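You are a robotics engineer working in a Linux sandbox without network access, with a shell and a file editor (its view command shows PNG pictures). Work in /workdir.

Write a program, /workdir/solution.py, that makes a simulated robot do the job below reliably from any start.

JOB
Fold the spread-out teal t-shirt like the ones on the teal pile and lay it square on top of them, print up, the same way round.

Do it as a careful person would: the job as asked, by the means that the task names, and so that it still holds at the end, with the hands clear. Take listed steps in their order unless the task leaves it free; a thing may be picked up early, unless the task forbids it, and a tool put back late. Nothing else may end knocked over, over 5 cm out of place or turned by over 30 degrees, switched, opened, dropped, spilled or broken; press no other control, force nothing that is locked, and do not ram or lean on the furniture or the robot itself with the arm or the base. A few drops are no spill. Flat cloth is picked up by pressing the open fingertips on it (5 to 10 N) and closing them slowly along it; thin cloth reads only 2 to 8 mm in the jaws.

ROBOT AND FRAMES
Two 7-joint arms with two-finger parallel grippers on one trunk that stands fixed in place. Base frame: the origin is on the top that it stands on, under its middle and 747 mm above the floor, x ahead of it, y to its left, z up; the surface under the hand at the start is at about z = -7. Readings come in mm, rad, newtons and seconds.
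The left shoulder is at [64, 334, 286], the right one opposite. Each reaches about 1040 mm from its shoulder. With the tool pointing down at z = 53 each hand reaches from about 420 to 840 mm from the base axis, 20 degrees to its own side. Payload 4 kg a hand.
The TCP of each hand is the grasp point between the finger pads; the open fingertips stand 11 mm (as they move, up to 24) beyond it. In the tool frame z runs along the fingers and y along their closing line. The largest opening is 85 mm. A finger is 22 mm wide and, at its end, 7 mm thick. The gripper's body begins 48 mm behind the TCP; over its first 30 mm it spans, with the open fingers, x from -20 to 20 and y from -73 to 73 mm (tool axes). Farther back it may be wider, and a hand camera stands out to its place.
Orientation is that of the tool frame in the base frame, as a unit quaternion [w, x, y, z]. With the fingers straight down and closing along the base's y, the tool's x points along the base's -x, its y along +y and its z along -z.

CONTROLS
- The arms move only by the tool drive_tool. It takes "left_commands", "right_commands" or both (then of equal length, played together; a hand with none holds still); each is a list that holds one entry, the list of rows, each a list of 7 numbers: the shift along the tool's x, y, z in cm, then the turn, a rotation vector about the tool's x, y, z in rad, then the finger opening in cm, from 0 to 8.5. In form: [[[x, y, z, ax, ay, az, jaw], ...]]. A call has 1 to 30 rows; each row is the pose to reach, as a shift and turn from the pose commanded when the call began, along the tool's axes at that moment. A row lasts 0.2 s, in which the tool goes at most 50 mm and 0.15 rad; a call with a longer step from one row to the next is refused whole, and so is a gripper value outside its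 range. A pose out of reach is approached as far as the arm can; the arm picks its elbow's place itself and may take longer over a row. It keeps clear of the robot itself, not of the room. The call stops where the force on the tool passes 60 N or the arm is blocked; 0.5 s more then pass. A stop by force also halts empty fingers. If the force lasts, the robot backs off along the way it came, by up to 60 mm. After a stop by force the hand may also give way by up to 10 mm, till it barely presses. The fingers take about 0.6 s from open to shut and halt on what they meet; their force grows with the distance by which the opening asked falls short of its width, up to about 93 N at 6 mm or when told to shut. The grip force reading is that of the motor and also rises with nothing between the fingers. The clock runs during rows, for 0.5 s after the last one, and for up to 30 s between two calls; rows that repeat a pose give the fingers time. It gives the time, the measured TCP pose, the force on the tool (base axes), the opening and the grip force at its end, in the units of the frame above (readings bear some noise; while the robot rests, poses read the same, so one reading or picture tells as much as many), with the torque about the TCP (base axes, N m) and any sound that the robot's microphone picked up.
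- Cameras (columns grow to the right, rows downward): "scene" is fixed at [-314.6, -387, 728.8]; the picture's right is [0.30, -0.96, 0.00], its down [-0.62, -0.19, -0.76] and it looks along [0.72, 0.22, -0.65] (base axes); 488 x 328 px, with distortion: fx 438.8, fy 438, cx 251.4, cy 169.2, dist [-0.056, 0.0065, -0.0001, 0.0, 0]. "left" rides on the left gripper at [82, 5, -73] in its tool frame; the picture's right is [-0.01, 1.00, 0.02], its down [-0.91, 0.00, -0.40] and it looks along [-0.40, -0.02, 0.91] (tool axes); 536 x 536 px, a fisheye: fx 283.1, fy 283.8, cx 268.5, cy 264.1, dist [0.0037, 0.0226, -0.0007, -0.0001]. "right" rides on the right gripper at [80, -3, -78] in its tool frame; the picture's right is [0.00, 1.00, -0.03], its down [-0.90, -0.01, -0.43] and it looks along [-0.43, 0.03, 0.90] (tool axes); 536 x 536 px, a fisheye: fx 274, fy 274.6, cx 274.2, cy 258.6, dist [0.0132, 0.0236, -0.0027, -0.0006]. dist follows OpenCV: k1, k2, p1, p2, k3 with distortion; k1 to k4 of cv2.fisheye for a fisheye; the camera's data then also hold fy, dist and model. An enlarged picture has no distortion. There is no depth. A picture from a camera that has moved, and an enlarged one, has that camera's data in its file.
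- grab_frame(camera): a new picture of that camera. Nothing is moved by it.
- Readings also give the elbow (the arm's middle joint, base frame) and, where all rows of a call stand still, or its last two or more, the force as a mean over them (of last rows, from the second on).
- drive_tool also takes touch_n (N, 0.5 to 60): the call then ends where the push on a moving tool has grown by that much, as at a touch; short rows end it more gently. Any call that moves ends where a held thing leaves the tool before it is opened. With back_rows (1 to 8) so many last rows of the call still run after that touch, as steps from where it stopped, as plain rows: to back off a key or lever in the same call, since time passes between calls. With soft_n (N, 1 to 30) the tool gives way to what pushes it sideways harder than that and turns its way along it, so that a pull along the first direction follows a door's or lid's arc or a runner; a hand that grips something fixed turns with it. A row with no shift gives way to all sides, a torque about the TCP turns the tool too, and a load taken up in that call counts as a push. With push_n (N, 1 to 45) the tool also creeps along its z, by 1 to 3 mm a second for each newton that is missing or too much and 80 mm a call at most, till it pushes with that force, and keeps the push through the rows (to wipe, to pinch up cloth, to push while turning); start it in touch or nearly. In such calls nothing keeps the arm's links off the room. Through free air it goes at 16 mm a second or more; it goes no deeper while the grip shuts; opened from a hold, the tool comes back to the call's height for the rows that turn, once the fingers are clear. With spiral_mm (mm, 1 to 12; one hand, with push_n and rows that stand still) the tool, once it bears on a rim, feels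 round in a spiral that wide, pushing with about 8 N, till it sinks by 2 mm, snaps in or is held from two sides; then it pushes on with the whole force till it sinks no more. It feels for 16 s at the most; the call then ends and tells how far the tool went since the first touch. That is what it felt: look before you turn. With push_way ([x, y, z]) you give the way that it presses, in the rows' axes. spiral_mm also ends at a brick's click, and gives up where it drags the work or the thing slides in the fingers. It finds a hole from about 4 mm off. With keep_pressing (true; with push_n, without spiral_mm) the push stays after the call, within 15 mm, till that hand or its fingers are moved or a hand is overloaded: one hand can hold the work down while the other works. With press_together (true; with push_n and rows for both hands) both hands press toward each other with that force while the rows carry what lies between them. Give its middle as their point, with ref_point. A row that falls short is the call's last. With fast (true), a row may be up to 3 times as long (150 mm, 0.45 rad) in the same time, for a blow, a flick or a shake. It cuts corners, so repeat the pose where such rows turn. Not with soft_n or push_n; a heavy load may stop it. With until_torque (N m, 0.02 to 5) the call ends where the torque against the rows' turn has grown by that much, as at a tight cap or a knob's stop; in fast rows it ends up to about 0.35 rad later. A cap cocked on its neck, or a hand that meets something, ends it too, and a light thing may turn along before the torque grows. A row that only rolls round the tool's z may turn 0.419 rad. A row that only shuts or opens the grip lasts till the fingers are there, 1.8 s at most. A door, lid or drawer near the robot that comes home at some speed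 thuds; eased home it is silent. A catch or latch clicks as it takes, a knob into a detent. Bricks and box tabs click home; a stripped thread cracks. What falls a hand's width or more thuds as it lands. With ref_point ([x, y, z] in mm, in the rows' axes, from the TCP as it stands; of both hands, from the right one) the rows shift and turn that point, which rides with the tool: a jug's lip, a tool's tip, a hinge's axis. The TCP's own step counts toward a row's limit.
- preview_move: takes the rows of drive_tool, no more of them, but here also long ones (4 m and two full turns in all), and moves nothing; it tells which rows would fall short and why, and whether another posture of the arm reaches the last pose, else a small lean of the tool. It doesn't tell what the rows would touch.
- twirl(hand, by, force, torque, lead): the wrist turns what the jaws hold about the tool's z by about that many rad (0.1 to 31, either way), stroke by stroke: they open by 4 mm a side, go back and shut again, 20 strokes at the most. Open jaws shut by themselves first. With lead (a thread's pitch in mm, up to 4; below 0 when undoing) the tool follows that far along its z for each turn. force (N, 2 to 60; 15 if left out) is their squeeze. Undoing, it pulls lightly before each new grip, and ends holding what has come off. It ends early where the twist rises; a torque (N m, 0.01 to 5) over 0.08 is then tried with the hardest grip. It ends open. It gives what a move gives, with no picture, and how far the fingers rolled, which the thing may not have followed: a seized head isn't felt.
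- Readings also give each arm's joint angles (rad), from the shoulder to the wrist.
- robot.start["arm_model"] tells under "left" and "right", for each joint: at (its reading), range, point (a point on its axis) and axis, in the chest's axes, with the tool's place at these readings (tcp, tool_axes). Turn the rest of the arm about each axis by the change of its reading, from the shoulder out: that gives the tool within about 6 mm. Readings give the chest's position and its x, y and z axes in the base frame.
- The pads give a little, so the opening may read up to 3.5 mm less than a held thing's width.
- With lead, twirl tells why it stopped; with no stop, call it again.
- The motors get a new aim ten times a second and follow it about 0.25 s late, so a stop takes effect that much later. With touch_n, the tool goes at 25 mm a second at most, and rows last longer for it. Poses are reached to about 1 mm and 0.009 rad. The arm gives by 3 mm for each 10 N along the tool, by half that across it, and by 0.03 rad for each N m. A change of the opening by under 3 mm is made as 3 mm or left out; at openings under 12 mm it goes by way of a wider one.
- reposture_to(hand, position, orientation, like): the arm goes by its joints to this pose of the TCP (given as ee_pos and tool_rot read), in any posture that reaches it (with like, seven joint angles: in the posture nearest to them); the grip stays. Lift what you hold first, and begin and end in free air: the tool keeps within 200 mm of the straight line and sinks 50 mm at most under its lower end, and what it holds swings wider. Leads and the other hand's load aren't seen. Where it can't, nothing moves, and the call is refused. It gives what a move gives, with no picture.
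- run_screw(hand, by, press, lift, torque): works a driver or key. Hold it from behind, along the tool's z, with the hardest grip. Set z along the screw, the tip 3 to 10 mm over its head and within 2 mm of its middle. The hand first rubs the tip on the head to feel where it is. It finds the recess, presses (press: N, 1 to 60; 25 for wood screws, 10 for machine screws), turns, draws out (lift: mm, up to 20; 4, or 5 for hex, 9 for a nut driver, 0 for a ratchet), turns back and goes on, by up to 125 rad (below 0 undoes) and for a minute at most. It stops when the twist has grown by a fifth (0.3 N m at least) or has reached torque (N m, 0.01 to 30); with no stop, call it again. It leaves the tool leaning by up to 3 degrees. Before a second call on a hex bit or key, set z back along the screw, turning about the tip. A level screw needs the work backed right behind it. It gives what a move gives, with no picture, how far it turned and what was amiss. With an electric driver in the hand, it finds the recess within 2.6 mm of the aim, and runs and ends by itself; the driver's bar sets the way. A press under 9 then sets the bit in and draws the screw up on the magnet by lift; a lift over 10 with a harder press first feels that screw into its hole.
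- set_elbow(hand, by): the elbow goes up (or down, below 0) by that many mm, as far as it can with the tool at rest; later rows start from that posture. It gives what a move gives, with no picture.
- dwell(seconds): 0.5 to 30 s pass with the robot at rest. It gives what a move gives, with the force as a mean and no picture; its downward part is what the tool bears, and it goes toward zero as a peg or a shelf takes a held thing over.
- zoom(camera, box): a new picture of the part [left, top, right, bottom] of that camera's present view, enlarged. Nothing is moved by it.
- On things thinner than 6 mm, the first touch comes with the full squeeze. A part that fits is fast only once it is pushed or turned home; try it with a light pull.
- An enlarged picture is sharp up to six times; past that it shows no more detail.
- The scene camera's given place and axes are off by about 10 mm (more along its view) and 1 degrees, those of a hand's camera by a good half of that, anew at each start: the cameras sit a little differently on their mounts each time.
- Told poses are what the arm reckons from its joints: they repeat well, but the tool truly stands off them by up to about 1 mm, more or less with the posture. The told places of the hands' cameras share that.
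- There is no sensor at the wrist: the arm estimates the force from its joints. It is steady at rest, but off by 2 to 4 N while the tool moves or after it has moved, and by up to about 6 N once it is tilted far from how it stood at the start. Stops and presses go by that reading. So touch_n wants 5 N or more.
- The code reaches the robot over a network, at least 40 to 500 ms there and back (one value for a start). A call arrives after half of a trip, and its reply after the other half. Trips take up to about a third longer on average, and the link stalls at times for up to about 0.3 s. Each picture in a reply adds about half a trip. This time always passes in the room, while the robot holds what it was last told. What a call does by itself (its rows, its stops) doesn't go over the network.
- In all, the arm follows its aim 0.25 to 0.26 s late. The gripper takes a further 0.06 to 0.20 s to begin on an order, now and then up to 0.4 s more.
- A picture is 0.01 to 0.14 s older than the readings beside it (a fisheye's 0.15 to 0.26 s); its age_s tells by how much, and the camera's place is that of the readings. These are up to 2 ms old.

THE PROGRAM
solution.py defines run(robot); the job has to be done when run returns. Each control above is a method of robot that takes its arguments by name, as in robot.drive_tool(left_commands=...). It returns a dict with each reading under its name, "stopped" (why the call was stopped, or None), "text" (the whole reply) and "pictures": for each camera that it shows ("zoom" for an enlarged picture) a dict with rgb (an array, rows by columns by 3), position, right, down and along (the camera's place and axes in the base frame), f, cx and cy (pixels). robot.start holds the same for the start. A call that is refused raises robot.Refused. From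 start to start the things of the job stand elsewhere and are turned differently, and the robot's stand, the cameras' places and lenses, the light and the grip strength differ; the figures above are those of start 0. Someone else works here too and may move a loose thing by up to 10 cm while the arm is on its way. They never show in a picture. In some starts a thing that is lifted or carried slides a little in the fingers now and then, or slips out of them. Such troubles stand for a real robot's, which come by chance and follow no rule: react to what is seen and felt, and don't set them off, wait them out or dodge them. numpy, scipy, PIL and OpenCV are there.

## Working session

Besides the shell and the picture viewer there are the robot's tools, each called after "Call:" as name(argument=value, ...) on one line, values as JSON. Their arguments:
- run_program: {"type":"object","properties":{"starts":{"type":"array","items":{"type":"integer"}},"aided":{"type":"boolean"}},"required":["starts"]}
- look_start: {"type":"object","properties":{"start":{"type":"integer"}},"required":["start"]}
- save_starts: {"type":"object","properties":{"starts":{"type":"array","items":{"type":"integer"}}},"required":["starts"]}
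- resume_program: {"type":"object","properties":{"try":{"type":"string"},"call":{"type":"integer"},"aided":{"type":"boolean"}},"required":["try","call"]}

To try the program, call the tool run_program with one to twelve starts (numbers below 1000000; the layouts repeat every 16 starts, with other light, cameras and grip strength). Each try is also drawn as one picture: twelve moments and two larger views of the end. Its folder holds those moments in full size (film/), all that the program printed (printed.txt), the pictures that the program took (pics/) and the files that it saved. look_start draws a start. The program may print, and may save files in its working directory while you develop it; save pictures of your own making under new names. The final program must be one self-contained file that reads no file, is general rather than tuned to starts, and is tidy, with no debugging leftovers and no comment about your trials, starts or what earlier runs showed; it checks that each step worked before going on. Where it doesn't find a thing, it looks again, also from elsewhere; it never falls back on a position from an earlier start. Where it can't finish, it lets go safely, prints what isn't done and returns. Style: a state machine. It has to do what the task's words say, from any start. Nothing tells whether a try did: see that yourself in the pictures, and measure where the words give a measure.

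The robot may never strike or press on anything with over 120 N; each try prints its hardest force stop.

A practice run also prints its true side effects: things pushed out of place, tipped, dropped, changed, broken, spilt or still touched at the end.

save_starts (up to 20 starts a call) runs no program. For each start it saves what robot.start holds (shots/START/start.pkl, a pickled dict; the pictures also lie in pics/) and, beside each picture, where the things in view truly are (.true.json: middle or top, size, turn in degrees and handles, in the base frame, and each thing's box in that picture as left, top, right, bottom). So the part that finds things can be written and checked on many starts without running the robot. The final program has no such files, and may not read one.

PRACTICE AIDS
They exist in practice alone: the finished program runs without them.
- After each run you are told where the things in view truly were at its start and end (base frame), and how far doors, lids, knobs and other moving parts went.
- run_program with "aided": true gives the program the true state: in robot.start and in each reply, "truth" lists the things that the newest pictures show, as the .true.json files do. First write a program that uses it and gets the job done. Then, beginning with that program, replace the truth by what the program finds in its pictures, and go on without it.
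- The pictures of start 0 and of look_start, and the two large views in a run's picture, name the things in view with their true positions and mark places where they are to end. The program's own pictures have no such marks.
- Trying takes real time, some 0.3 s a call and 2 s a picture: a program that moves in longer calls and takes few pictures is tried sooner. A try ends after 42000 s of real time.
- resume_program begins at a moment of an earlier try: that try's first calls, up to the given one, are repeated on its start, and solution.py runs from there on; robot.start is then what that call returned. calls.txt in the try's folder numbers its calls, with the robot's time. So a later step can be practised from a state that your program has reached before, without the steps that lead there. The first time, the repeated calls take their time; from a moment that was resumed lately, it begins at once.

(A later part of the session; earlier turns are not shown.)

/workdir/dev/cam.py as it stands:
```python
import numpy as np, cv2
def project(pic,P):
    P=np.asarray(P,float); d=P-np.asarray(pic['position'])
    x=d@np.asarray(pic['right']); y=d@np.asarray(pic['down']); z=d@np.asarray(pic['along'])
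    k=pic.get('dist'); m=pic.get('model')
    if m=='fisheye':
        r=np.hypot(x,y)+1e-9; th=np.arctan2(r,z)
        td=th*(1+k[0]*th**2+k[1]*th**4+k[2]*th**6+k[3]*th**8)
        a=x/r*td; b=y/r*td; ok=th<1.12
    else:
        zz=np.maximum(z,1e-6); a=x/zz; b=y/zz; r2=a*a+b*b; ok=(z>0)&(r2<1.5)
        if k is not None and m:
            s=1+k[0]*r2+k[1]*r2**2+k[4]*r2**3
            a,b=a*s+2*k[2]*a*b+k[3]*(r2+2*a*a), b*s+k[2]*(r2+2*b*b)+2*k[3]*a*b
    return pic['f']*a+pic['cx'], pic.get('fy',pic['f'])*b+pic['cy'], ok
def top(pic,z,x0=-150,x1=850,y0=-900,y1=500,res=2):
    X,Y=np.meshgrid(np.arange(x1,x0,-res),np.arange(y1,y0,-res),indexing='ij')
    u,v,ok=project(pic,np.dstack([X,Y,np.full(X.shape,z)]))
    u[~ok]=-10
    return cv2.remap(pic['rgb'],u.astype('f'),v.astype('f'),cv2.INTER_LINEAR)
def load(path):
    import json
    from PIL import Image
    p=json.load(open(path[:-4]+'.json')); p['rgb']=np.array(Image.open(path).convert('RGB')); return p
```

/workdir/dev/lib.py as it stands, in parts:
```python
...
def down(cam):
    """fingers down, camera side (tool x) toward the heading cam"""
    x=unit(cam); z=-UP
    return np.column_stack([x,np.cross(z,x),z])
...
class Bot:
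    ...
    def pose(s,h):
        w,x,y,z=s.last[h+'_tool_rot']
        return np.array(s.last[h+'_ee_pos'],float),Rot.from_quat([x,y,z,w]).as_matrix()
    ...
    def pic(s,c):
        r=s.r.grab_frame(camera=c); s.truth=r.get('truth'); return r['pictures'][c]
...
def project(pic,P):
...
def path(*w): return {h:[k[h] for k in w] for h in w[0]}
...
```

```bash
cd /workdir; cat > dev/v1.py <<'E'
import sys,pickle,json;sys.path.insert(0,'dev')
from cam import *
from scipy.optimize import least_squares
np.set_printoptions(precision=1,suppress=True,linewidth=200)
def things(s):
    o={}
    for c in ['scene','left','right']:
        for t in json.load(open(f'shots/{s}/pics/000_{c}.true.json'))['things']: o[(t['name'],tuple(t['centre']))]=t
    return list(o.values())
if __name__=='__main__':
  ims=[]
  for s in range(32):
    T=things(s); sh=[t for t in T if t['name']=='teal t-shirt'][0]; pl=sorted([t for t in T if t['name'].startswith('folded')],key=lambda t:-t['centre'][2])
    c=np.array(sh['own_corners'])
    print(s,sh['centre'],round(np.linalg.norm(c[0]-c[1])),len(pl),pl[0]['centre'],pl[0]['size'],pl[0]['yaw'],[(t['name'][:8],t['centre'][:2],round(np.hypot(*(np.array(t['centre'])-pl[0]['centre'])[:2]))) for t in T if 'teal' not in t['name']]) if s>15 else 0
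    d=pickle.load(open(f'shots/{s}/start.pkl','rb'))
    for h in ('left','right'):
        f=cv2.GaussianBlur(d['pictures'][h]['rgb'].astype('f'),(0,0),1)
        gb=np.minimum(f[...,1],f[...,2]); sc=(gb-f[...,0])/(gb+f[...,0]+12)
        ims.append(cv2.resize(cv2.applyColorMap(np.clip((sc+.1)*500,0,255).astype('u1'),cv2.COLORMAP_JET)[:360],(200,134)))
  cv2.imwrite('pics/m.png',np.vstack([np.hstack(ims[i:i+8]) for i in range(0,64,8)]))
E
python3 dev/v1.py
```

```text
16 [250.0, -95.0, -4.0] 269 2 [221.0, -523.0, 23.0] [163.0, 178.0, 20.0] -83.0 []
17 [274.0, -96.0, -5.0] 269 2 [384.0, -491.0, 22.0] [163.0, 178.0, 20.0] -58.0 [('pigment ', [497.0, -756.0], 288)]
18 [253.0, -138.0, 2.0] 269 2 [204.0, -535.0, 30.0] [163.0, 178.0, 20.0] -84.0 [('large be', [286.0, 265.0], 804)]
19 [274.0, -64.0, -4.0] 269 2 [264.0, -435.0, 23.0] [163.0, 178.0, 20.0] -79.0 [('kitchen ', [569.0, -601.0], 347)]
20 [238.0, -142.0, 1.0] 269 2 [110.0, -519.0, 28.0] [163.0, 178.0, 20.0] -98.0 [('large be', [371.0, -687.0], 310)]
21 [245.0, -82.0, 2.0] 270 2 [417.0, -434.0, 30.0] [163.0, 178.0, 20.0] -49.0 [('kitchen ', [758.0, -464.0], 342)]
22 [274.0, -159.0, 0.0] 269 2 [225.0, -512.0, 28.0] [163.0, 178.0, 20.0] -83.0 [('spray bo', [591.0, -521.0], 366), ('large be', [518.0, -667.0], 331)]
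23 [282.0, -148.0, -3.0] 270 2 [203.0, -534.0, 25.0] [163.0, 178.0, 20.0] -84.0 []
24 [273.0, -147.0, 2.0] 269 2 [276.0, -506.0, 30.0] [163.0, 178.0, 20.0] -75.0 [('spray bo', [531.0, -727.0], 337)]
25 [230.0, -115.0, -6.0] 269 2 [335.0, -471.0, 22.0] [163.0, 178.0, 20.0] -54.0 [('kitchen ', [652.0, -316.0], 353)]
26 [294.0, 199.0, -3.0] 269 1 [100.0, -168.0, 25.0] [163.0, 178.0, 20.0] -102.0 []
27 [279.0, -6.0, 2.0] 269 2 [266.0, -409.0, 30.0] [163.0, 178.0, 20.0] -75.0 [('spray bo', [567.0, -590.0], 351)]
28 [276.0, -145.0, -4.0] 269 2 [414.0, -492.0, 24.0] [163.0, 178.0, 20.0] -55.0 [('spray bo', [728.0, -321.0], 358)]
29 [296.0, -75.0, -5.0] 269 2 [242.0, -472.0, 23.0] [163.0, 178.0, 20.0] -84.0 [('spray bo', [606.0, -508.0], 366)]
30 [225.0, -115.0, -6.0] 269 2 [390.0, -467.0, 21.0] [163.0, 178.0, 20.0] -56.0 []
31 [246.0, -94.0, -1.0] 269 2 [248.0, -488.0, 26.0] [163.0, 178.0, 20.0] -78.0 []
```

View /workdir/pics/m.png

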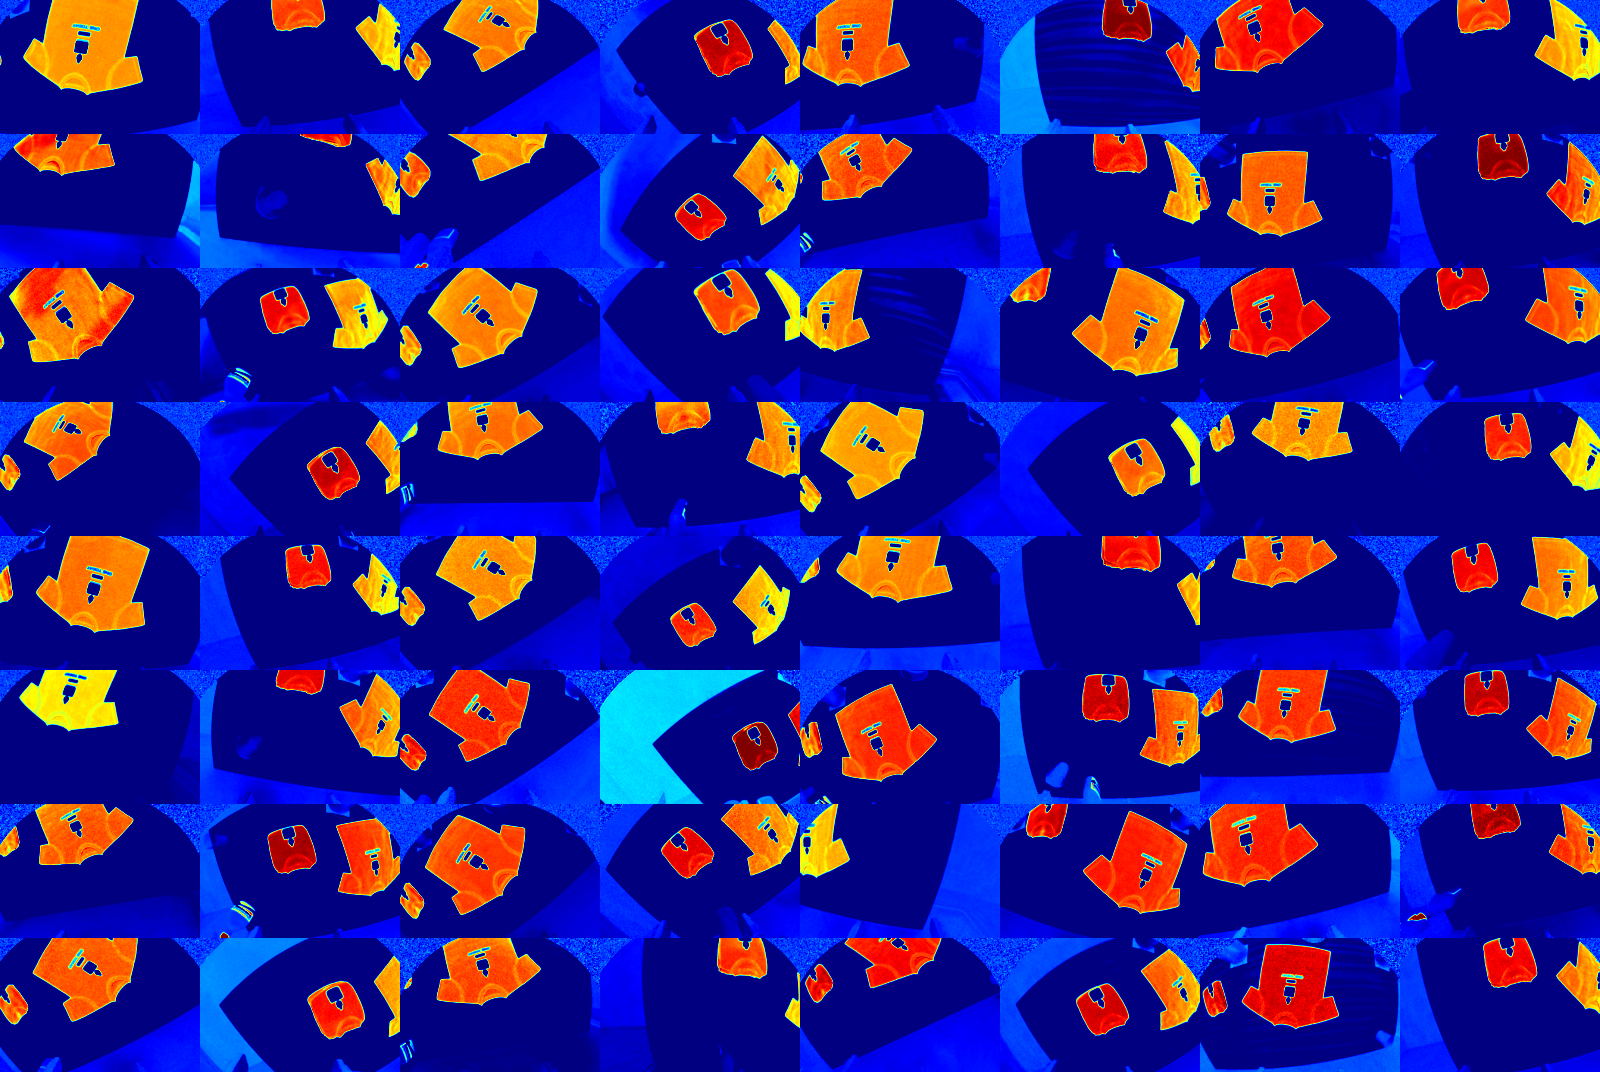

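```bash
cd /workdir; cat > dev/v2.py <<'E'
import sys;sys.path.insert(0,'dev')
from v1 import *
from scipy.ndimage import map_coordinates
half=np.array([(0,136),(211,137),(192,175),(266,221),(326,115),(353,57),(363,47),(351,28),(349,0)],float)
poly=np.vstack([half,half[-2::-1]*[1,-1]])
def sd(P):
    A=poly;B=np.roll(poly,-1,0);d=B-A
    t=np.clip(((P[:,None]-A)*d).sum(2)/(d*d).sum(1),0,1); r=P[:,None]-A-t[...,None]*d; D=np.linalg.norm(r,axis=2); i=D.argmin(1); n=np.arange(len(P))
    return D[n,i]*np.sign(d[i,0]*r[n,i,1]-d[i,1]*r[n,i,0])
def view(pic,O,a,z,s0,s1,t0,t1,res=1):
    u=np.array([np.cos(a),np.sin(a),0]);v=np.array([-u[1],u[0],0])
    S,T=np.meshgrid(np.arange(s1,s0,-res),np.arange(t1,t0,-res),indexing='ij')
    x,y,ok=project(pic,np.array([O[0],O[1],z])+S[...,None]*u+T[...,None]*v)
    ok&=(x>3)&(y>3)&(x<532)&(y<532)&(np.hypot(x-pic['cx'],y-pic['cy'])<290)
    return cv2.remap(pic['rgb'],x.astype('f'),y.astype('f'),cv2.INTER_CUBIC),ok,S,T
ims=[];E=[]
for s in range(32):
    T=things(s); sh=[t for t in T if t['name']=='teal t-shirt'][0]; pl=sorted([t for t in T if t['name'].startswith('folded')],key=lambda t:-t['centre'][2])[0]
    c=np.array(sh['own_corners']); O=(c[0]+c[1])/2; n=np.array(sh['neck'])-O; a=np.arctan2(n[1],n[0])
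    d=pickle.load(open(f'shots/{s}/start.pkl','rb'))
    im,ok,S,Tt=view(d['pictures']['left'],O,a,sh['centre'][2],-40,400,-260,260)
    f=cv2.GaussianBlur(im.astype('f'),(0,0),1);gb=np.minimum(f[...,1],f[...,2]); m=((gb-f[...,0])/(gb+f[...,0]+12)>.1)&ok
    cs=max(cv2.findContours(m.astype('u1'),0,1)[0],key=cv2.contourArea)[:,0]
    k=cv2.erode(ok.astype('u1'),np.ones((9,9)))[cs[:,1],cs[:,0]]>0; cs=cs[k][::4]
    P=np.c_[S[cs[:,1],cs[:,0]],Tt[cs[:,1],cs[:,0]]]
    def res(x):
        Q=P-[250,0]-x[:2]; c_,s_=np.cos(x[2]/200),np.sin(x[2]/200); return sd(Q@[[c_,-s_],[s_,c_]]/(1+x[3]/100)+[259,0])
    r=least_squares(res,np.zeros(4),loss='soft_l1'); E.append([*r.x,np.std(r.fun)])
    im,ok,S,Tt=view(d['pictures']['right'],pl['centre'],np.radians(pl['yaw']+90),pl['centre'][2],-110,110,-110,110,.8)
    if ok[20:-20,20:-20].all(): cv2.rectangle(im,(36,26),(239,249),(255,0,255)); ims.append(im)
E=np.array(E);print(E.mean(0),E.std(0),np.abs(E).max(0))
cv2.imwrite('pics/m.png',np.vstack([np.hstack(ims[i:i+5]) for i in (0,5)])[...,::-1])
E
python3 dev/v2.py
```

```text
[ 1.9 -0.1 -0.7 -0.8  7.3] [ 5.4  5.3  2.4  1.9 13. ] [12.1 13.1 11.3  4.  46.6]
```

View /workdir/pics/m.png

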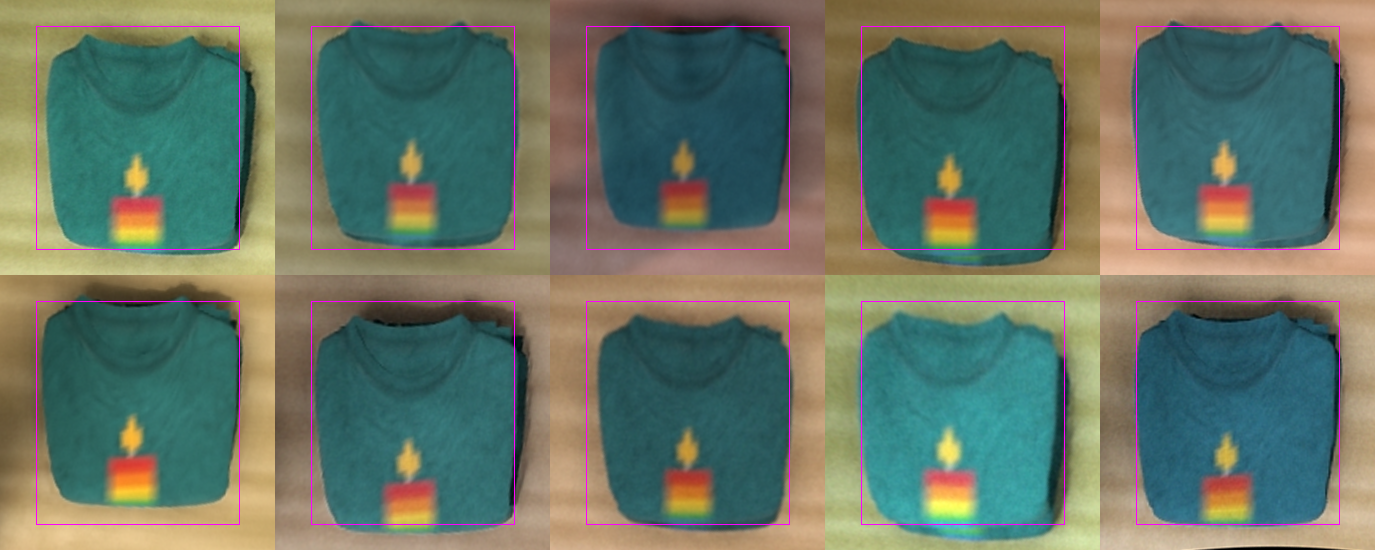

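```bash
cd /workdir; python3 - <<'E'
import pickle,numpy as np,cv2
np.set_printoptions(precision=0,suppress=True)
for s,pts in ((11,[(0,104),(121,259),(56,292),(156,256),(121,294)]),(2,[(52,35),(120,215)]),(7,[(5,0),(120,245),(88,252),(143,218),(135,265)]),(9,[(0,60),(110,265),(78,288),(128,238)]),(4,[(0,130),(45,200),(5,200)])):
    p=pickle.load(open(f'shots/{s}/start.pkl','rb'))['pictures']['scene']
    K=np.array([[p['f'],0,p['cx']],[0,p['fy'],p['cy']],[0,0,1]])
    n=cv2.undistortPoints(np.array(pts,'f')[:,None],K,p['dist'])[:,0]
    d=n[:,:1]*p['right']+n[:,1:]*p['down']+p['along']
    print(s,[list(map(int,q)) for q in p['position']-d*(p['position'][1]/d[:,1:2])])
E
```

```text
11 [[-48, 0, 491], [20, 0, 120], [-99, 0, 109], [83, 0, 82], [-1, 0, 15]]
2 [[-92, 0, 819], [0, 0, 152]]
7 [[-173, 0, 692], [-9, 0, 77], [-115, 0, 132], [95, 0, 96], [34, 0, -23]]
9 [[-180, 0, 631], [-52, 0, 63], [-175, 0, 134], [48, 0, 50]]
4 [[-94, 0, 284], [-32, 0, 104], [-114, 0, 121]]
```

```bash
cd /workdir; python3 - <<'E'
import pickle,numpy as np,cv2,sys
sys.path.insert(0,'dev');from cam import *
np.set_printoptions(precision=0,suppress=True)
A=[];B=[]
def rays(s,pts):
    p=pickle.load(open(f'shots/{s}/start.pkl','rb'))['pictures']['scene']
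    K=np.array([[p['f'],0,p['cx']],[0,p['fy'],p['cy']],[0,0,1]])
    n=cv2.undistortPoints(np.array(pts,'f')[:,None],K,p['dist'])[:,0]
    d=n[:,:1]*p['right']+n[:,1:]*p['down']+p['along']
    return p['position'],d/np.linalg.norm(d,axis=1)[:,None]
for s,pts in ((11,[(0,104),(121,259)]),(2,[(52,65),(120,205)]),(7,[(5,0),(114,230)]),(9,[(0,60),(108,250)]),(1,[(188,0),(210,95)]),(5,[(180,0),(202,140)]),(14,[(237,0),(250,90)]),(8,[(383,30),(320,190)])):
    o,d=rays(s,pts); n=np.cross(*d);n/=np.linalg.norm(n);A.append(n);B.append(n@o)
A=np.array(A);B=np.array(B)
for z in (100,300,500,800):
    x=np.linalg.lstsq(A[:,:2],B-A[:,2]*z,rcond=None)[0];print(z,x,A[:,:2]@x+A[:,2]*z-B)
for obs in ([(11,(158,256)),(8,(274,212)),(5,(224,160)),(7,(140,218))],[(11,(56,292)),(8,(366,180)),(5,(180,137)),(7,(90,254))]):
    M=np.zeros((3,3));b=np.zeros(3)
    for s,q in obs:
        o,d=rays(s,[q]);P=np.eye(3)-np.outer(d[0],d[0]);M+=P;b+=P@o
    print(np.linalg.solve(M,b))
E
```

```text
100 [ 6. -0.] [ 18.  18. -14. -35.  19. -17. -13. -16.]
300 [-40.   2.] [ 26.  20. -19. -38.  11. -13. -15. -18.]
500 [-85.   5.] [ 33.  23. -25. -41.   3.  -9. -17. -19.]
800 [-153.    9.] [ 45.  26. -33. -45.  -9.  -2. -20. -21.]
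[ 80. -17. 119.]
[-103.   -7.  117.]
```

```bash
cd /workdir; mkdir -p src; cat > src/a_head.py <<'E'
"""Fold the spread-out teal t-shirt and lay it on the teal pile.

The shirt stays print up throughout. For each fold both hands pinch the fold
line, lift it until the cloth hangs, and lay it down so that the loose part
trails underneath: first the two sides, then the lower half, which is laid
straight onto the pile.

Lengths are in mm and angles in rad, in the base frame. A hand's pose is
[x, y, z, heading, lean_x, lean_y]: the place of its fingertips, the direction
of its camera side, and the way its body leans from the vertical. On a garment,
s runs from the hem to the collar and t to the left of that.
"""
from dataclasses import dataclass
from enum import Enum, auto
from itertools import product

import cv2
import numpy as np
from scipy.optimize import least_squares
from scipy.spatial import ConvexHull
from scipy.spatial.transform import Rotation

HANDS = ("left", "right")
UP = np.array([0.0, 0.0, 1.0])
TIP = 23.0              # nearly shut fingertips beyond the TCP
OPEN = 85.0
ROW_TIME = 0.2
MAX_ROWS = 30
PRESS_N = 7.0
EMPTY_JAWS = 0.8        # a smaller opening holds no cloth
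WORK_MARGIN = 85.0      # how far the arms may stray beyond the cloth and their bases

# Half the outline (s, t) of a t-shirt from hem to neck; it is scaled to the one in view.
HALF_SHIRT = np.array([(0, 136), (211, 137), (192, 175), (266, 221), (326, 115),
                       (353, 57), (363, 47), (351, 28), (349, 0)], float)
SHIRT = np.vstack([HALF_SHIRT, HALF_SHIRT[-2::-1] * [1, -1]])
SHIRT_LENGTH = SHIRT[:, 0].max()
FLAME_S = 243.0         # the flame of the printed candle


class Trouble(Exception):
    """A step can't go on as planned."""


# ---------------------------------------------------------------- geometry

def wrap(angle):
    return (angle + np.pi) % (2 * np.pi) - np.pi


def unit(angle):
    return np.array([np.cos(angle), np.sin(angle)])


def bearing(vector):
    return np.arctan2(vector[..., 1], vector[..., 0])


def norm(vectors):
    return np.linalg.norm(vectors, axis=-1)


def excess(values):
    return np.maximum(values, 0.0)


@dataclass
class Frame:
    """A garment's own (s, t) coordinates on the table."""
    origin: np.ndarray
    heading: float

    @property
    def axes(self):
        return np.array([unit(self.heading), unit(self.heading + np.pi / 2)])

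    def to_base(self, st):
        return self.origin + np.asarray(st, float) @ self.axes

    def to_local(self, xy):
        return (np.asarray(xy, float) - self.origin) @ self.axes.T


def lean_matrices(leans):
    leans = np.atleast_2d(leans)
    return Rotation.from_rotvec(np.c_[-leans[:, 1], leans[:, 0], np.zeros(len(leans))]).as_matrix()


def tool_frames(poses):
    """TCP positions and tool axes (as columns) of hand poses."""
    poses = np.atleast_2d(poses)
    cos, sin = np.cos(poses[:, 3]), np.sin(poses[:, 3])
    upright = np.zeros((len(poses), 3, 3))
    upright[:, 0, 0], upright[:, 1, 0] = cos, sin
    upright[:, 0, 1], upright[:, 1, 1] = sin, -cos
    upright[:, 2, 2] = -1
    axes = lean_matrices(poses[:, 4:]) @ upright
    return poses[:, :3] - TIP * axes[:, :, 2], axes


def pose_of(tcp, quaternion):
    axes = Rotation.from_quat(np.roll(quaternion, -1)).as_matrix()
    back = -axes[:, 2]
    lean = unit(bearing(back)) * np.arctan2(norm(back[:2]), back[2])
    heading = bearing(lean_matrices(lean)[0].T @ axes[:, 0])
    return np.r_[np.asarray(tcp) + TIP * axes[:, 2], heading, lean]


def drawn_back(poses, distance):
    """The poses moved back along their own fingers."""
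    poses = np.array(poses)
    poses[:, :3] -= distance * tool_frames(poses)[1][:, :, 2]
    return poses

E
cat > src/c_plan.py <<'E'

# ---------------------------------------------------------------- reach planning

class ArmModel:
    """One arm, elbow up, as a chain of balls."""

    # Centres in the tool frame and radii: fingers, knuckles, cameras, body and wrist.
    HAND = np.array([(0, 0, 0, 18), (0, 36, -52, 26), (0, -36, -52, 26), (88, 0, -85, 28),
                     (52, 22, -155, 26), (52, -22, -155, 26), (0, 0, -105, 40),
                     (0, 0, -155, 44), (0, 0, -205, 46), (0, 0, -260, 56), (0, 0, -310, 62)], float)
    FOREARM = np.linspace(0.17, 0.83, 5)
    UPPER_ARM = np.linspace(0.87, 0.0, 8)
    COLUMN = np.linspace(0.8, 0.1, 5)
    RADII = np.r_[HAND[:, 3], [48] * 5, 68, [58] * 8, [50] * 5]

    def __init__(self, description, chest):
        joints = np.array(description["point"]) + chest
        self.shoulder = np.r_[joints[0, :2], joints[1, 2]]
        self.upper = norm(joints[3] - joints[1])
        self.fore = norm(joints[5] - joints[3])
        self.wrist_to_tcp = norm(np.array(description["tcp"]) + chest - joints[5])
        self.sense = np.sign(description["axis"][0][2])
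        bent = description["range"][3][1]
        self.nearest = np.sqrt(self.upper ** 2 + self.fore ** 2 + 2 * self.upper * self.fore * np.cos(bent))

    def skeleton(self, poses):
        """TCP, tool axes, wrist and elbow for each pose."""
        tcp, axes = tool_frames(poses)
        wrist = tcp - self.wrist_to_tcp * axes[:, :, 2]
        span = norm(wrist - self.shoulder)[:, None]
        out = (wrist - self.shoulder) / span
        span = np.clip(span, self.upper - self.fore + 1, self.upper + self.fore - 1)
        along = (self.upper ** 2 - self.fore ** 2 + span ** 2) / (2 * span)
        rise = UP - out * out[:, 2:]
        elbow = self.shoulder + along * out + np.sqrt(self.upper ** 2 - along ** 2) * rise / norm(rise)[:, None]
        return tcp, axes, wrist, elbow

    def azimuth(self, poses):
        return bearing(self.skeleton(poses)[2] - self.shoulder)

    def joints(self, pose):
        """The joint angles of the elbow-up posture."""
        _, axes, wrist, elbow = (part[0] for part in self.skeleton(pose))
        angles, frame = [], np.eye(3)
        for link in (elbow - self.shoulder, wrist - elbow, axes[:, 2]):
            link = frame.T @ link
            turn, bend = bearing(link), np.arctan2(norm(link[:2]), link[2])
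            straight = 0.0 if angles else self.azimuth(pose)[0]
            if abs(wrap(turn - straight)) > np.pi / 2:
                turn, bend = wrap(turn + np.pi), -bend
            frame = frame @ Rotation.from_euler("ZY", [turn, bend]).as_matrix()
            angles += [self.sense * turn, bend]
        return np.array(angles + [self.sense * bearing(-frame.T @ axes[:, 0])])

    def balls_and_strain(self, poses):
        """Ball centres, and by how much (roughly in mm) each pose passes the arm's limits."""
        tcp, axes, wrist, elbow = self.skeleton(poses)
        balls = np.concatenate([
            tcp[:, None] + self.HAND[:, :3] @ axes.transpose(0, 2, 1),
            wrist[:, None] + self.FOREARM[:, None] * (elbow - wrist)[:, None],
            elbow[:, None],
            self.shoulder + self.UPPER_ARM[:, None] * (elbow - self.shoulder)[:, None],
            np.broadcast_to(self.shoulder * np.c_[np.ones((5, 2)), self.COLUMN], (len(tcp), 5, 3))], axis=1)
        span = norm(wrist - self.shoulder)
        roll = wrap(poses[:, 3] - bearing(wrist - self.shoulder))
        bend = np.arccos(np.clip(((wrist - elbow) * axes[:, :, 2]).sum(1) / norm(wrist - elbow), -1, 1))
        own = overlap(balls[:, :9], self.RADII[:9], balls[:, -13:], self.RADII[-13:])
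        return balls, np.c_[excess(self.nearest + 14 - span), excess(span - self.upper - self.fore + 10),
                            100 * excess(abs(roll) - 2.65), 200 * excess(bend - 1.95), own]


def overlap(balls, radii, others, other_radii):
    """How far two sets of balls intrude on a small gap between them."""
    gaps = norm(balls[:, :, None] - others[:, None]) - radii[:, None] - other_radii
    return excess(8 - gaps.min(axis=(1, 2)))


class Planner:
    """Leans the hands so that both arms reach their poses and stay clear of things."""

    # The camera mast between the arms: centres and radii.
    MAST = np.array([(0, 0, 35, 48), (20, 0, 110, 42), (-60, 0, 115, 45)]
                    + [(25 - 0.23 * z, 0, z, 42) for z in range(170, 800, 60)], float)

    def __init__(self, start):
        chest = np.array(start["chest position"])
        self.arms = [ArmModel(start["arm_model"][hand], chest) for hand in HANDS]
        self.fence = None

    def work_around(self, points):
        """Keep hands and elbows near these points and the bases, and so off the room."""
        bases = [arm.shoulder[:2] + 45 * unit(a) for arm in self.arms for a in np.arange(8) * np.pi / 4]
        self.fence = ConvexHull(np.vstack([points, bases])).equations

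    def strain(self, pairs):
        """For pairs of poses (n, 2, 6): the amounts by which they break each limit."""
        parts, chains = [], []
        for arm, poses in zip(self.arms, pairs.transpose(1, 0, 2)):
            balls, own = arm.balls_and_strain(poses)
            outer, radii = balls[:, :17], arm.RADII[:17]
            beyond = (outer[..., :2] @ self.fence[:, :2].T + self.fence[:, 2]).max(2) + radii
            lowest = (outer[:, 1:, 2] - radii[1:]).min(1)
            parts += [own, overlap(outer, radii, self.MAST[None, :, :3], self.MAST[:, 3]),
                      excess(beyond.max(1) - WORK_MARGIN), excess(poses[:, 2] + 15 - lowest)]
            chains.append(balls)
        parts.append(overlap(chains[0], ArmModel.RADII, chains[1], ArmModel.RADII))
        return np.column_stack(parts)

    def relax(self, pairs, pinch=False):
        """Adjust the leans along a path; returns the path and its cost.

        With pinch, the first poses keep both fingertips level with each other.
        """
        pairs = np.array(pairs, float)
        count = len(pairs)
        wanted = pairs[:, :, 4:].ravel()
        rules = [np.eye(4 * count) * 10, np.kron(np.diff(np.eye(count), axis=0), np.eye(4)) * 12]
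        if pinch:
            level = np.zeros((2, 4 * count))
            for k in range(2):
                level[k, 2 * k:2 * k + 2] = 600 * unit(pairs[0, k, 3] + np.pi / 2)
            rules.append(level)
        rules = np.vstack(rules)
        probes = np.zeros((5, 1, 2, 6))
        probes[1:, 0, :, 4:] = 0.01 * np.eye(4).reshape(4, 2, 2)
        change, best = np.zeros(4 * count), (None, np.inf)
        for damping in np.geomspace(300, 30000, 16):
            pairs[:, :, 4:] = (wanted + change).reshape(count, 2, 2)
            strain = self.strain((pairs + probes).reshape(-1, 2, 6)).reshape(5, count, -1)
            cost = np.sqrt(((strain[0] ** 2).sum() + ((rules @ change) ** 2).sum()) / count) + strain[0].max()
            if cost < best[1]:
                best = pairs.copy(), cost
            if cost < 0.1:
                break
            slopes = (strain[1:] - strain[0]).transpose(1, 0, 2) / 0.01
            hessian = rules.T @ rules
            gradient = hessian @ change + np.einsum("nij,nj->ni", slopes, strain[0]).ravel()
            for i, slope in enumerate(slopes):
                hessian[4 * i:4 * i + 4, 4 * i:4 * i + 4] += slope @ slope.T
            change -= np.clip(np.linalg.solve(hessian + damping * np.eye(4 * count), gradient), -0.15, 0.15)
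        return best

    def route(self, start, goal):
        """Waypoints through free air: both hands at once, or one after the other."""
        high = np.maximum(start[:, 2], goal[:, 2])
        corners = [(start + goal) / 2, np.array([goal[0], start[1]]), np.array([start[0], goal[1]])]
        corners += [np.c_[corner[:, :2], high, corner[:, 3:]] for corner in corners]
        corners += [np.c_[goal[:, :3], start[:, 3], goal[:, 4:]], np.c_[start[:, :3], goal[:, 3], start[:, 4:]]]
        allowed = self.strain(np.array([start, goal])).max(0)
        best = None, np.inf
        for corner in corners:
            path = np.concatenate([np.linspace(start, corner, 6)[1:], np.linspace(corner, goal, 6)[1:]])
            if (self.strain(path) - allowed).max() > 5:
                path[:-1] = self.relax(path)[0][:-1]
            steps = np.concatenate([[start], path])
            cost = (self.strain(np.concatenate([path, (steps[:-1] + steps[1:]) / 2])) - allowed).max()
            cost += 15 * abs(np.diff(steps[:, :, 4:], axis=0)).max()
            if cost < best[1]:
                best = path, cost
            if cost < 8:
                break
        return best[0]


def side_fold_path(frame, side, pinches, height, drag, table, headings):
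    """Pinch a side's fold line, lift it inward till the flap hangs, and lay it back down."""
    outward = side * frame.axes[1]
    profile = [(0, 0, 0), (-0.3 * height, 0.55 * height, 0), (-0.92 * height, height, 0),
               (-0.45 * height, 0.5 * height, 0.1), (-14, 22, 0.2), (drag, 10, 0.2)]
    return [[np.r_[frame.to_base(pinch) + shift * outward, table + z, heading, lean * outward]
             for pinch, heading in zip(pinches, headings)] for shift, z, lean in profile]


def stacking_path(strip, spread, hang, table, pile, pile_top, bases):
    """Pinch across the strip, lift it, and lay it on the pile from the collar's end back.

    The origins of strip and pile are the middle of the fold, before and after.
    """
    turn = wrap(pile.heading - strip.heading)
    high = pile_top + hang + 30
    over = pile.to_base([hang + 15, 0])
    stations = [(strip.origin, table, 0), (strip.origin, table + hang / 2, 0), (strip.origin, high - 15, 0)]
    for share in (0.25, 0.5, 0.75):
        place = strip.origin + share * (over - strip.origin)
        for base in bases:
            place[0] = max(place[0], base[0] + np.sqrt(excess(200 ** 2 - (place[1] - base[1]) ** 2)))
        stations.append((place, high, share))
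    stations.append((over, high, 1))
    for s, z in ((hang + 8, hang - 2), (95, 100), (25, 40), (0, 22)):
        stations.append((pile.to_base([s, 0]), pile_top + z, 1))
    path = []
    for place, z, share in stations:
        left = unit(strip.heading + share * turn + np.pi / 2)
        heading = strip.heading + share * turn - np.pi / 2
        path.append([np.r_[place + k * spread * left, z, heading, 0.1 * k * left] for k in (1, -1)])
    return path

E
cat > dev/p1.py <<'E'
import sys;sys.path.insert(0,'dev')
from v1 import things
import pickle,time
exec(open('src/a_head.py').read()+open('src/c_plan.py').read())
np.set_printoptions(precision=2,suppress=True,linewidth=220)
names=['near','far','roll','bend','own','mast','fence','low']; names=['L'+n for n in names]+['R'+n for n in names]+['arms']
def rep(P,p): 
    s=P.strain(p); return {names[i]:(int(s[:,i].argmax()),round(s[:,i].max())) for i in range(17) if s[:,i].max()>1.5}
for s in range(16):
    T=things(s); sh=[t for t in T if t['name']=='teal t-shirt'][0]; pl=sorted([t for t in T if t['name'].startswith('folded')],key=lambda t:-t['centre'][2])[0]
    c=np.array(sh['own_corners'])[:,:2]; O=(c[0]+c[1])/2; a=bearing(np.array(sh['neck'][:2])-O); F=Frame(O-9*unit(a),a)
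    PF=Frame(np.array(pl['centre'][:2]),np.radians(pl['yaw']+90))
    P=Planner(pickle.load(open(f'shots/{s}/start.pkl','rb')))
    P.work_around(np.vstack([F.to_base(SHIRT),PF.to_base([(i*110,j*130) for i in (1,-1) for j in (1,-1)])]))
    t0=time.time(); print('start',s,round(np.degrees(a)))
    for side in (1,-1):
        out=[]
        for order,h0,h1 in product((1,-1),(0,np.pi),(0,np.pi)):
            pin=[(25,side*64),(310,side*70)][::order]
            p,cst=P.relax(side_fold_path(F,side,pin,145,40,0,[a+h0,a+h1]),True); out.append((cst,order,int(h0),int(h1),p))
        out.sort(key=lambda o:o[0]); o=out[0]; p=o[4]
        print('  side',side,[(round(o[0]),)+o[1:4] for o in out[:3]],'pinch',(p[0,:,4:]@F.axes.T).ravel(),'end',(p[-1,:,4:]@F.axes.T).ravel(),rep(P,p))
    p,cst=P.relax(stacking_path(Frame(F.to_base([180,0]),a),50,165,0,Frame(PF.to_base([-68,0]),PF.heading),40,[x.shoulder for x in P.arms]),True)
    print('  stack',round(cst),'pinch',(p[0,:,4:]@F.axes.T).ravel(),'over',(p[6,:,4:]@PF.axes.T).ravel(),'end',(p[-1,:,4:]@PF.axes.T).ravel(),rep(P,p),round(time.time()-t0,1))
E
OMP_NUM_THREADS=1 python3 dev/p1.py
```

```text
start 0 -13
  side 1 [(1, 1, 0, 3), (1, -1, 3, 0), (1, -1, 0, 0)] pinch [0.04 0.   0.   0.  ] end [0.02 0.14 0.   0.2 ] {}
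  side -1 [(0, 1, 0, 0), (1, 1, 0, 3), (2, 1, 3, 0)] pinch [-0.  0.  0. -0.] end [-0.03 -0.16  0.   -0.21] {}
  stack 4 pinch [ 0.   0.5  0.  -0. ] over [-0.13  0.45 -0.01 -0.07] end [ 0.19  0.3  -0.08 -0.17] {} 0.6
start 1 54
  side 1 [(3, -1, 0, 0), (3, -1, 3, 0), (10, 1, 0, 0)] pinch [ 0.    0.    0.32 -0.  ] end [0.   0.2  0.17 0.25] {}
  side -1 [(2, -1, 3, 0), (2, -1, 0, 0), (4, 1, 3, 0)] pinch [ 0.    0.    0.26 -0.  ] end [-0.   -0.2   0.06 -0.23] {}
  stack 3 pinch [-0.    0.26 -0.   -0.26] over [-0.05  0.44  0.01 -0.14] end [ 0.03  0.41  0.   -0.11] {} 0.5
start 2 -11
  side 1 [(0, 1, 0, 3), (0, -1, 3, 0), (1, 1, 0, 0)] pinch [0. 0. 0. 0.] end [0.  0.2 0.  0.2] {}
  side -1 [(1, 1, 0, 0), (2, 1, 3, 0), (2, 1, 0, 3)] pinch [-0.  0.  0. -0.] end [-0.12 -0.03  0.   -0.2 ] {}
  stack 5 pinch [0.   0.59 0.   0.1 ] over [-0.13  0.47 -0.02 -0.05] end [ 0.23  0.33 -0.09 -0.12] {} 0.5
start 3 12
  side 1 [(1, -1, 3, 0), (1, -1, 0, 0), (1, 1, 0, 0)] pinch [0.   0.   0.02 0.  ] end [0.   0.2  0.12 0.23] {}
  side -1 [(1, 1, 0, 0), (2, 1, 3, 0), (3, -1, 3, 0)] pinch [ 0.  0. -0. -0.] end [ 0.16 -0.05 -0.04 -0.23] {}
  stack 3 pinch [-0.    0.24  0.   -0.28] over [-0.03  0.26  0.   -0.26] end [ 0.08  0.26 -0.02 -0.26] {} 0.5
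start 4 -23
  side 1 [(0, 1, 0, 3), (1, 1, 0, 0), (1, -1, 0, 0)] pinch [0. 0. 0. 0.] end [-0.   0.2 -0.   0.2] {}
  side -1 [(1, 1, 0, 0), (1, 1, 0, 3), (2, 1, 3, 0)] pinch [-0.  0.  0.  0.] end [-0.04 -0.18  0.09 -0.17] {}
  stack 22 pinch [0.   0.64 0.01 0.13] over [-0.15  0.44 -0.02 -0.08] end [ 0.39  0.3  -0.08 -0.08] {'Rnear': (0, 3), 'Rroll': (0, 15)} 0.5
start 5 55
  side 1 [(4, -1, 0, 0), (4, -1, 3, 0), (14, 1, 0, 0)] pinch [-0.   -0.    0.32  0.  ] end [-0.03  0.17  0.12  0.24] {}
  side -1 [(3, -1, 3, 0), (3, -1, 0, 0), (4, 1, 3, 0)] pinch [ 0.    0.    0.31 -0.  ] end [-0.   -0.2   0.1  -0.24] {}
  stack 3 pinch [-0.    0.26 -0.   -0.26] over [-0.03  0.3  -0.   -0.22] end [ 0.02  0.32 -0.01 -0.2 ] {} 0.5
start 6 18
  side 1 [(2, 1, 0, 0), (3, -1, 3, 0), (3, -1, 0, 0)] pinch [ 0.04  0.   -0.02 -0.  ] end [ 0.01  0.21 -0.05  0.18] {}
  side -1 [(3, 1, 0, 0), (6, -1, 3, 0), (6, -1, 0, 0)] pinch [ 0.26  0.   -0.06 -0.  ] end [ 0.21 -0.27 -0.12 -0.16] {}
  stack 5 pinch [-0.    0.22  0.   -0.36] over [-0.13  0.43 -0.01 -0.09] end [ 0.18  0.27 -0.07 -0.2 ] {'Rnear': (0, 2)} 0.5
start 7 -8
  side 1 [(1, -1, 3, 0), (1, 1, 0, 3), (1, 1, 0, 0)] pinch [0. 0. 0. 0.] end [-0.   0.2  0.   0.2] {}
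  side -1 [(2, 1, 3, 0), (2, 1, 0, 0), (3, 1, 0, 3)] pinch [-0.  0.  0. -0.] end [ 0.06  0.06  0.   -0.23] {}
  stack 5 pinch [0.   0.53 0.   0.04] over [-0.13  0.47 -0.02 -0.06] end [ 0.23  0.33 -0.1  -0.12] {} 0.5
start 8 25
  side 1 [(2, 1, 0, 0), (3, -1, 0, 0), (3, -1, 3, 0)] pinch [ 0.06  0.   -0.03 -0.  ] end [ 0.02  0.21 -0.01  0.2 ] {}
  side -1 [(3, 1, 0, 0), (5, -1, 3, 0), (5, -1, 0, 0)] pinch [ 0.26  0.   -0.06 -0.  ] end [ 0.17 -0.27 -0.11 -0.14] {}
  stack 3 pinch [-0.    0.23 -0.   -0.29] over [-0.1   0.42  0.   -0.15] end [ 0.12  0.29 -0.05 -0.2 ] {} 0.5
start 9 47
  side 1 [(4, 1, 0, 0), (5, -1, 0, 0), (5, -1, 3, 0)] pinch [ 0.18  0.   -0.06 -0.  ] end [ 0.02  0.2  -0.01  0.19] {'arms': (2, 2)}
  side -1 [(4, -1, 3, 0), (5, -1, 0, 0), (5, 1, 0, 0)] pinch [ 0.    0.    0.45 -0.  ] end [-0.   -0.2   0.21 -0.31] {}
  stack 3 pinch [-0.    0.25 -0.   -0.27] over [-0.02  0.31 -0.   -0.21] end [ 0.14  0.28 -0.06 -0.2 ] {} 0.5
start 10 -16
  side 1 [(3, -1, 0, 0), (6, 1, 0, 0), (6, 1, 0, 3)] pinch [-0.08  0.    0.26 -0.  ] end [-0.14  0.18  0.23  0.14] {}
  side -1 [(2, -1, 0, 0), (4, 1, 0, 3), (4, 1, 0, 0)] pinch [-0.03  0.    0.11 -0.  ] end [-0.01 -0.2   0.02 -0.22] {}
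  stack 43 pinch [ 0.   -0.07  0.01 -0.6 ] over [-0.02  0.37  0.22 -0.09] end [ 0.32  0.46 -0.21  0.26] {'Rroll': (0, 28), 'Rfence': (6, 29), 'Rlow': (0, 3)} 0.5
start 11 9
  side 1 [(0, -1, 3, 0), (1, -1, 0, 0), (1, 1, 0, 3)] pinch [0. 0. 0. 0.] end [0.  0.2 0.  0.2] {}
  side -1 [(0, 1, 0, 0), (1, 1, 3, 0), (2, -1, 0, 0)] pinch [ 0.  0. -0. -0.] end [ 0.03 -0.15 -0.   -0.21] {}
  stack 3 pinch [-0.    0.24  0.   -0.28] over [ 0.01  0.22  0.   -0.3 ] end [ 0.07  0.26 -0.02 -0.25] {} 0.5
start 12 57
  side 1 [(5, -1, 0, 0), (5, -1, 3, 0), (9, 1, 0, 0)] pinch [ 0.    0.    0.46 -0.  ] end [-0.    0.2   0.39  0.26] {}
  side -1 [(3, -1, 3, 0), (3, -1, 0, 0), (4, 1, 0, 0)] pinch [ 0.    0.    0.32 -0.  ] end [ 0.   -0.2   0.05 -0.23] {}
  stack 4 pinch [-0.    0.27 -0.   -0.25] over [-0.05  0.47  0.01 -0.13] end [ 0.05  0.45  0.01 -0.07] {} 0.5
start 13 11
  side 1 [(0, -1, 3, 0), (1, -1, 0, 0), (1, 1, 0, 0)] pinch [0. 0. 0. 0.] end [-0.   0.2 -0.   0.2] {}
  side -1 [(1, 1, 0, 0), (1, 1, 3, 0), (4, -1, 3, 0)] pinch [ 0.  0. -0. -0.] end [ 0.17 -0.08 -0.09 -0.21] {}
  stack 3 pinch [-0.    0.24  0.   -0.29] over [-0.11  0.34  0.   -0.17] end [ 0.12  0.24 -0.06 -0.26] {} 0.5
start 14 50
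  side 1 [(4, 1, 0, 0), (5, -1, 0, 0), (5, -1, 3, 0)] pinch [ 0.2   0.   -0.06 -0.  ] end [ 0.02  0.2  -0.01  0.19] {}
  side -1 [(5, -1, 3, 0), (5, -1, 0, 0), (8, 1, 0, 0)] pinch [ 0.    0.    0.45 -0.  ] end [-0.   -0.2   0.19 -0.3 ] {}
  stack 3 pinch [-0.    0.26 -0.   -0.26] over [-0.04  0.37  0.01 -0.19] end [ 0.02  0.35  0.   -0.17] {} 0.5
start 15 -10
  side 1 [(1, -1, 3, 0), (1, 1, 0, 3), (1, -1, 0, 0)] pinch [0.   0.   0.11 0.  ] end [0.   0.2  0.02 0.2 ] {}
  side -1 [(0, 1, 0, 0), (1, 1, 0, 3), (3, 1, 3, 0)] pinch [-0.  0.  0. -0.] end [-0.05 -0.13  0.   -0.21] {}
  stack 4 pinch [0.  0.5 0.  0. ] over [-0.07  0.37 -0.01 -0.15] end [ 0.14  0.22 -0.12 -0.26] {} 0.5
```

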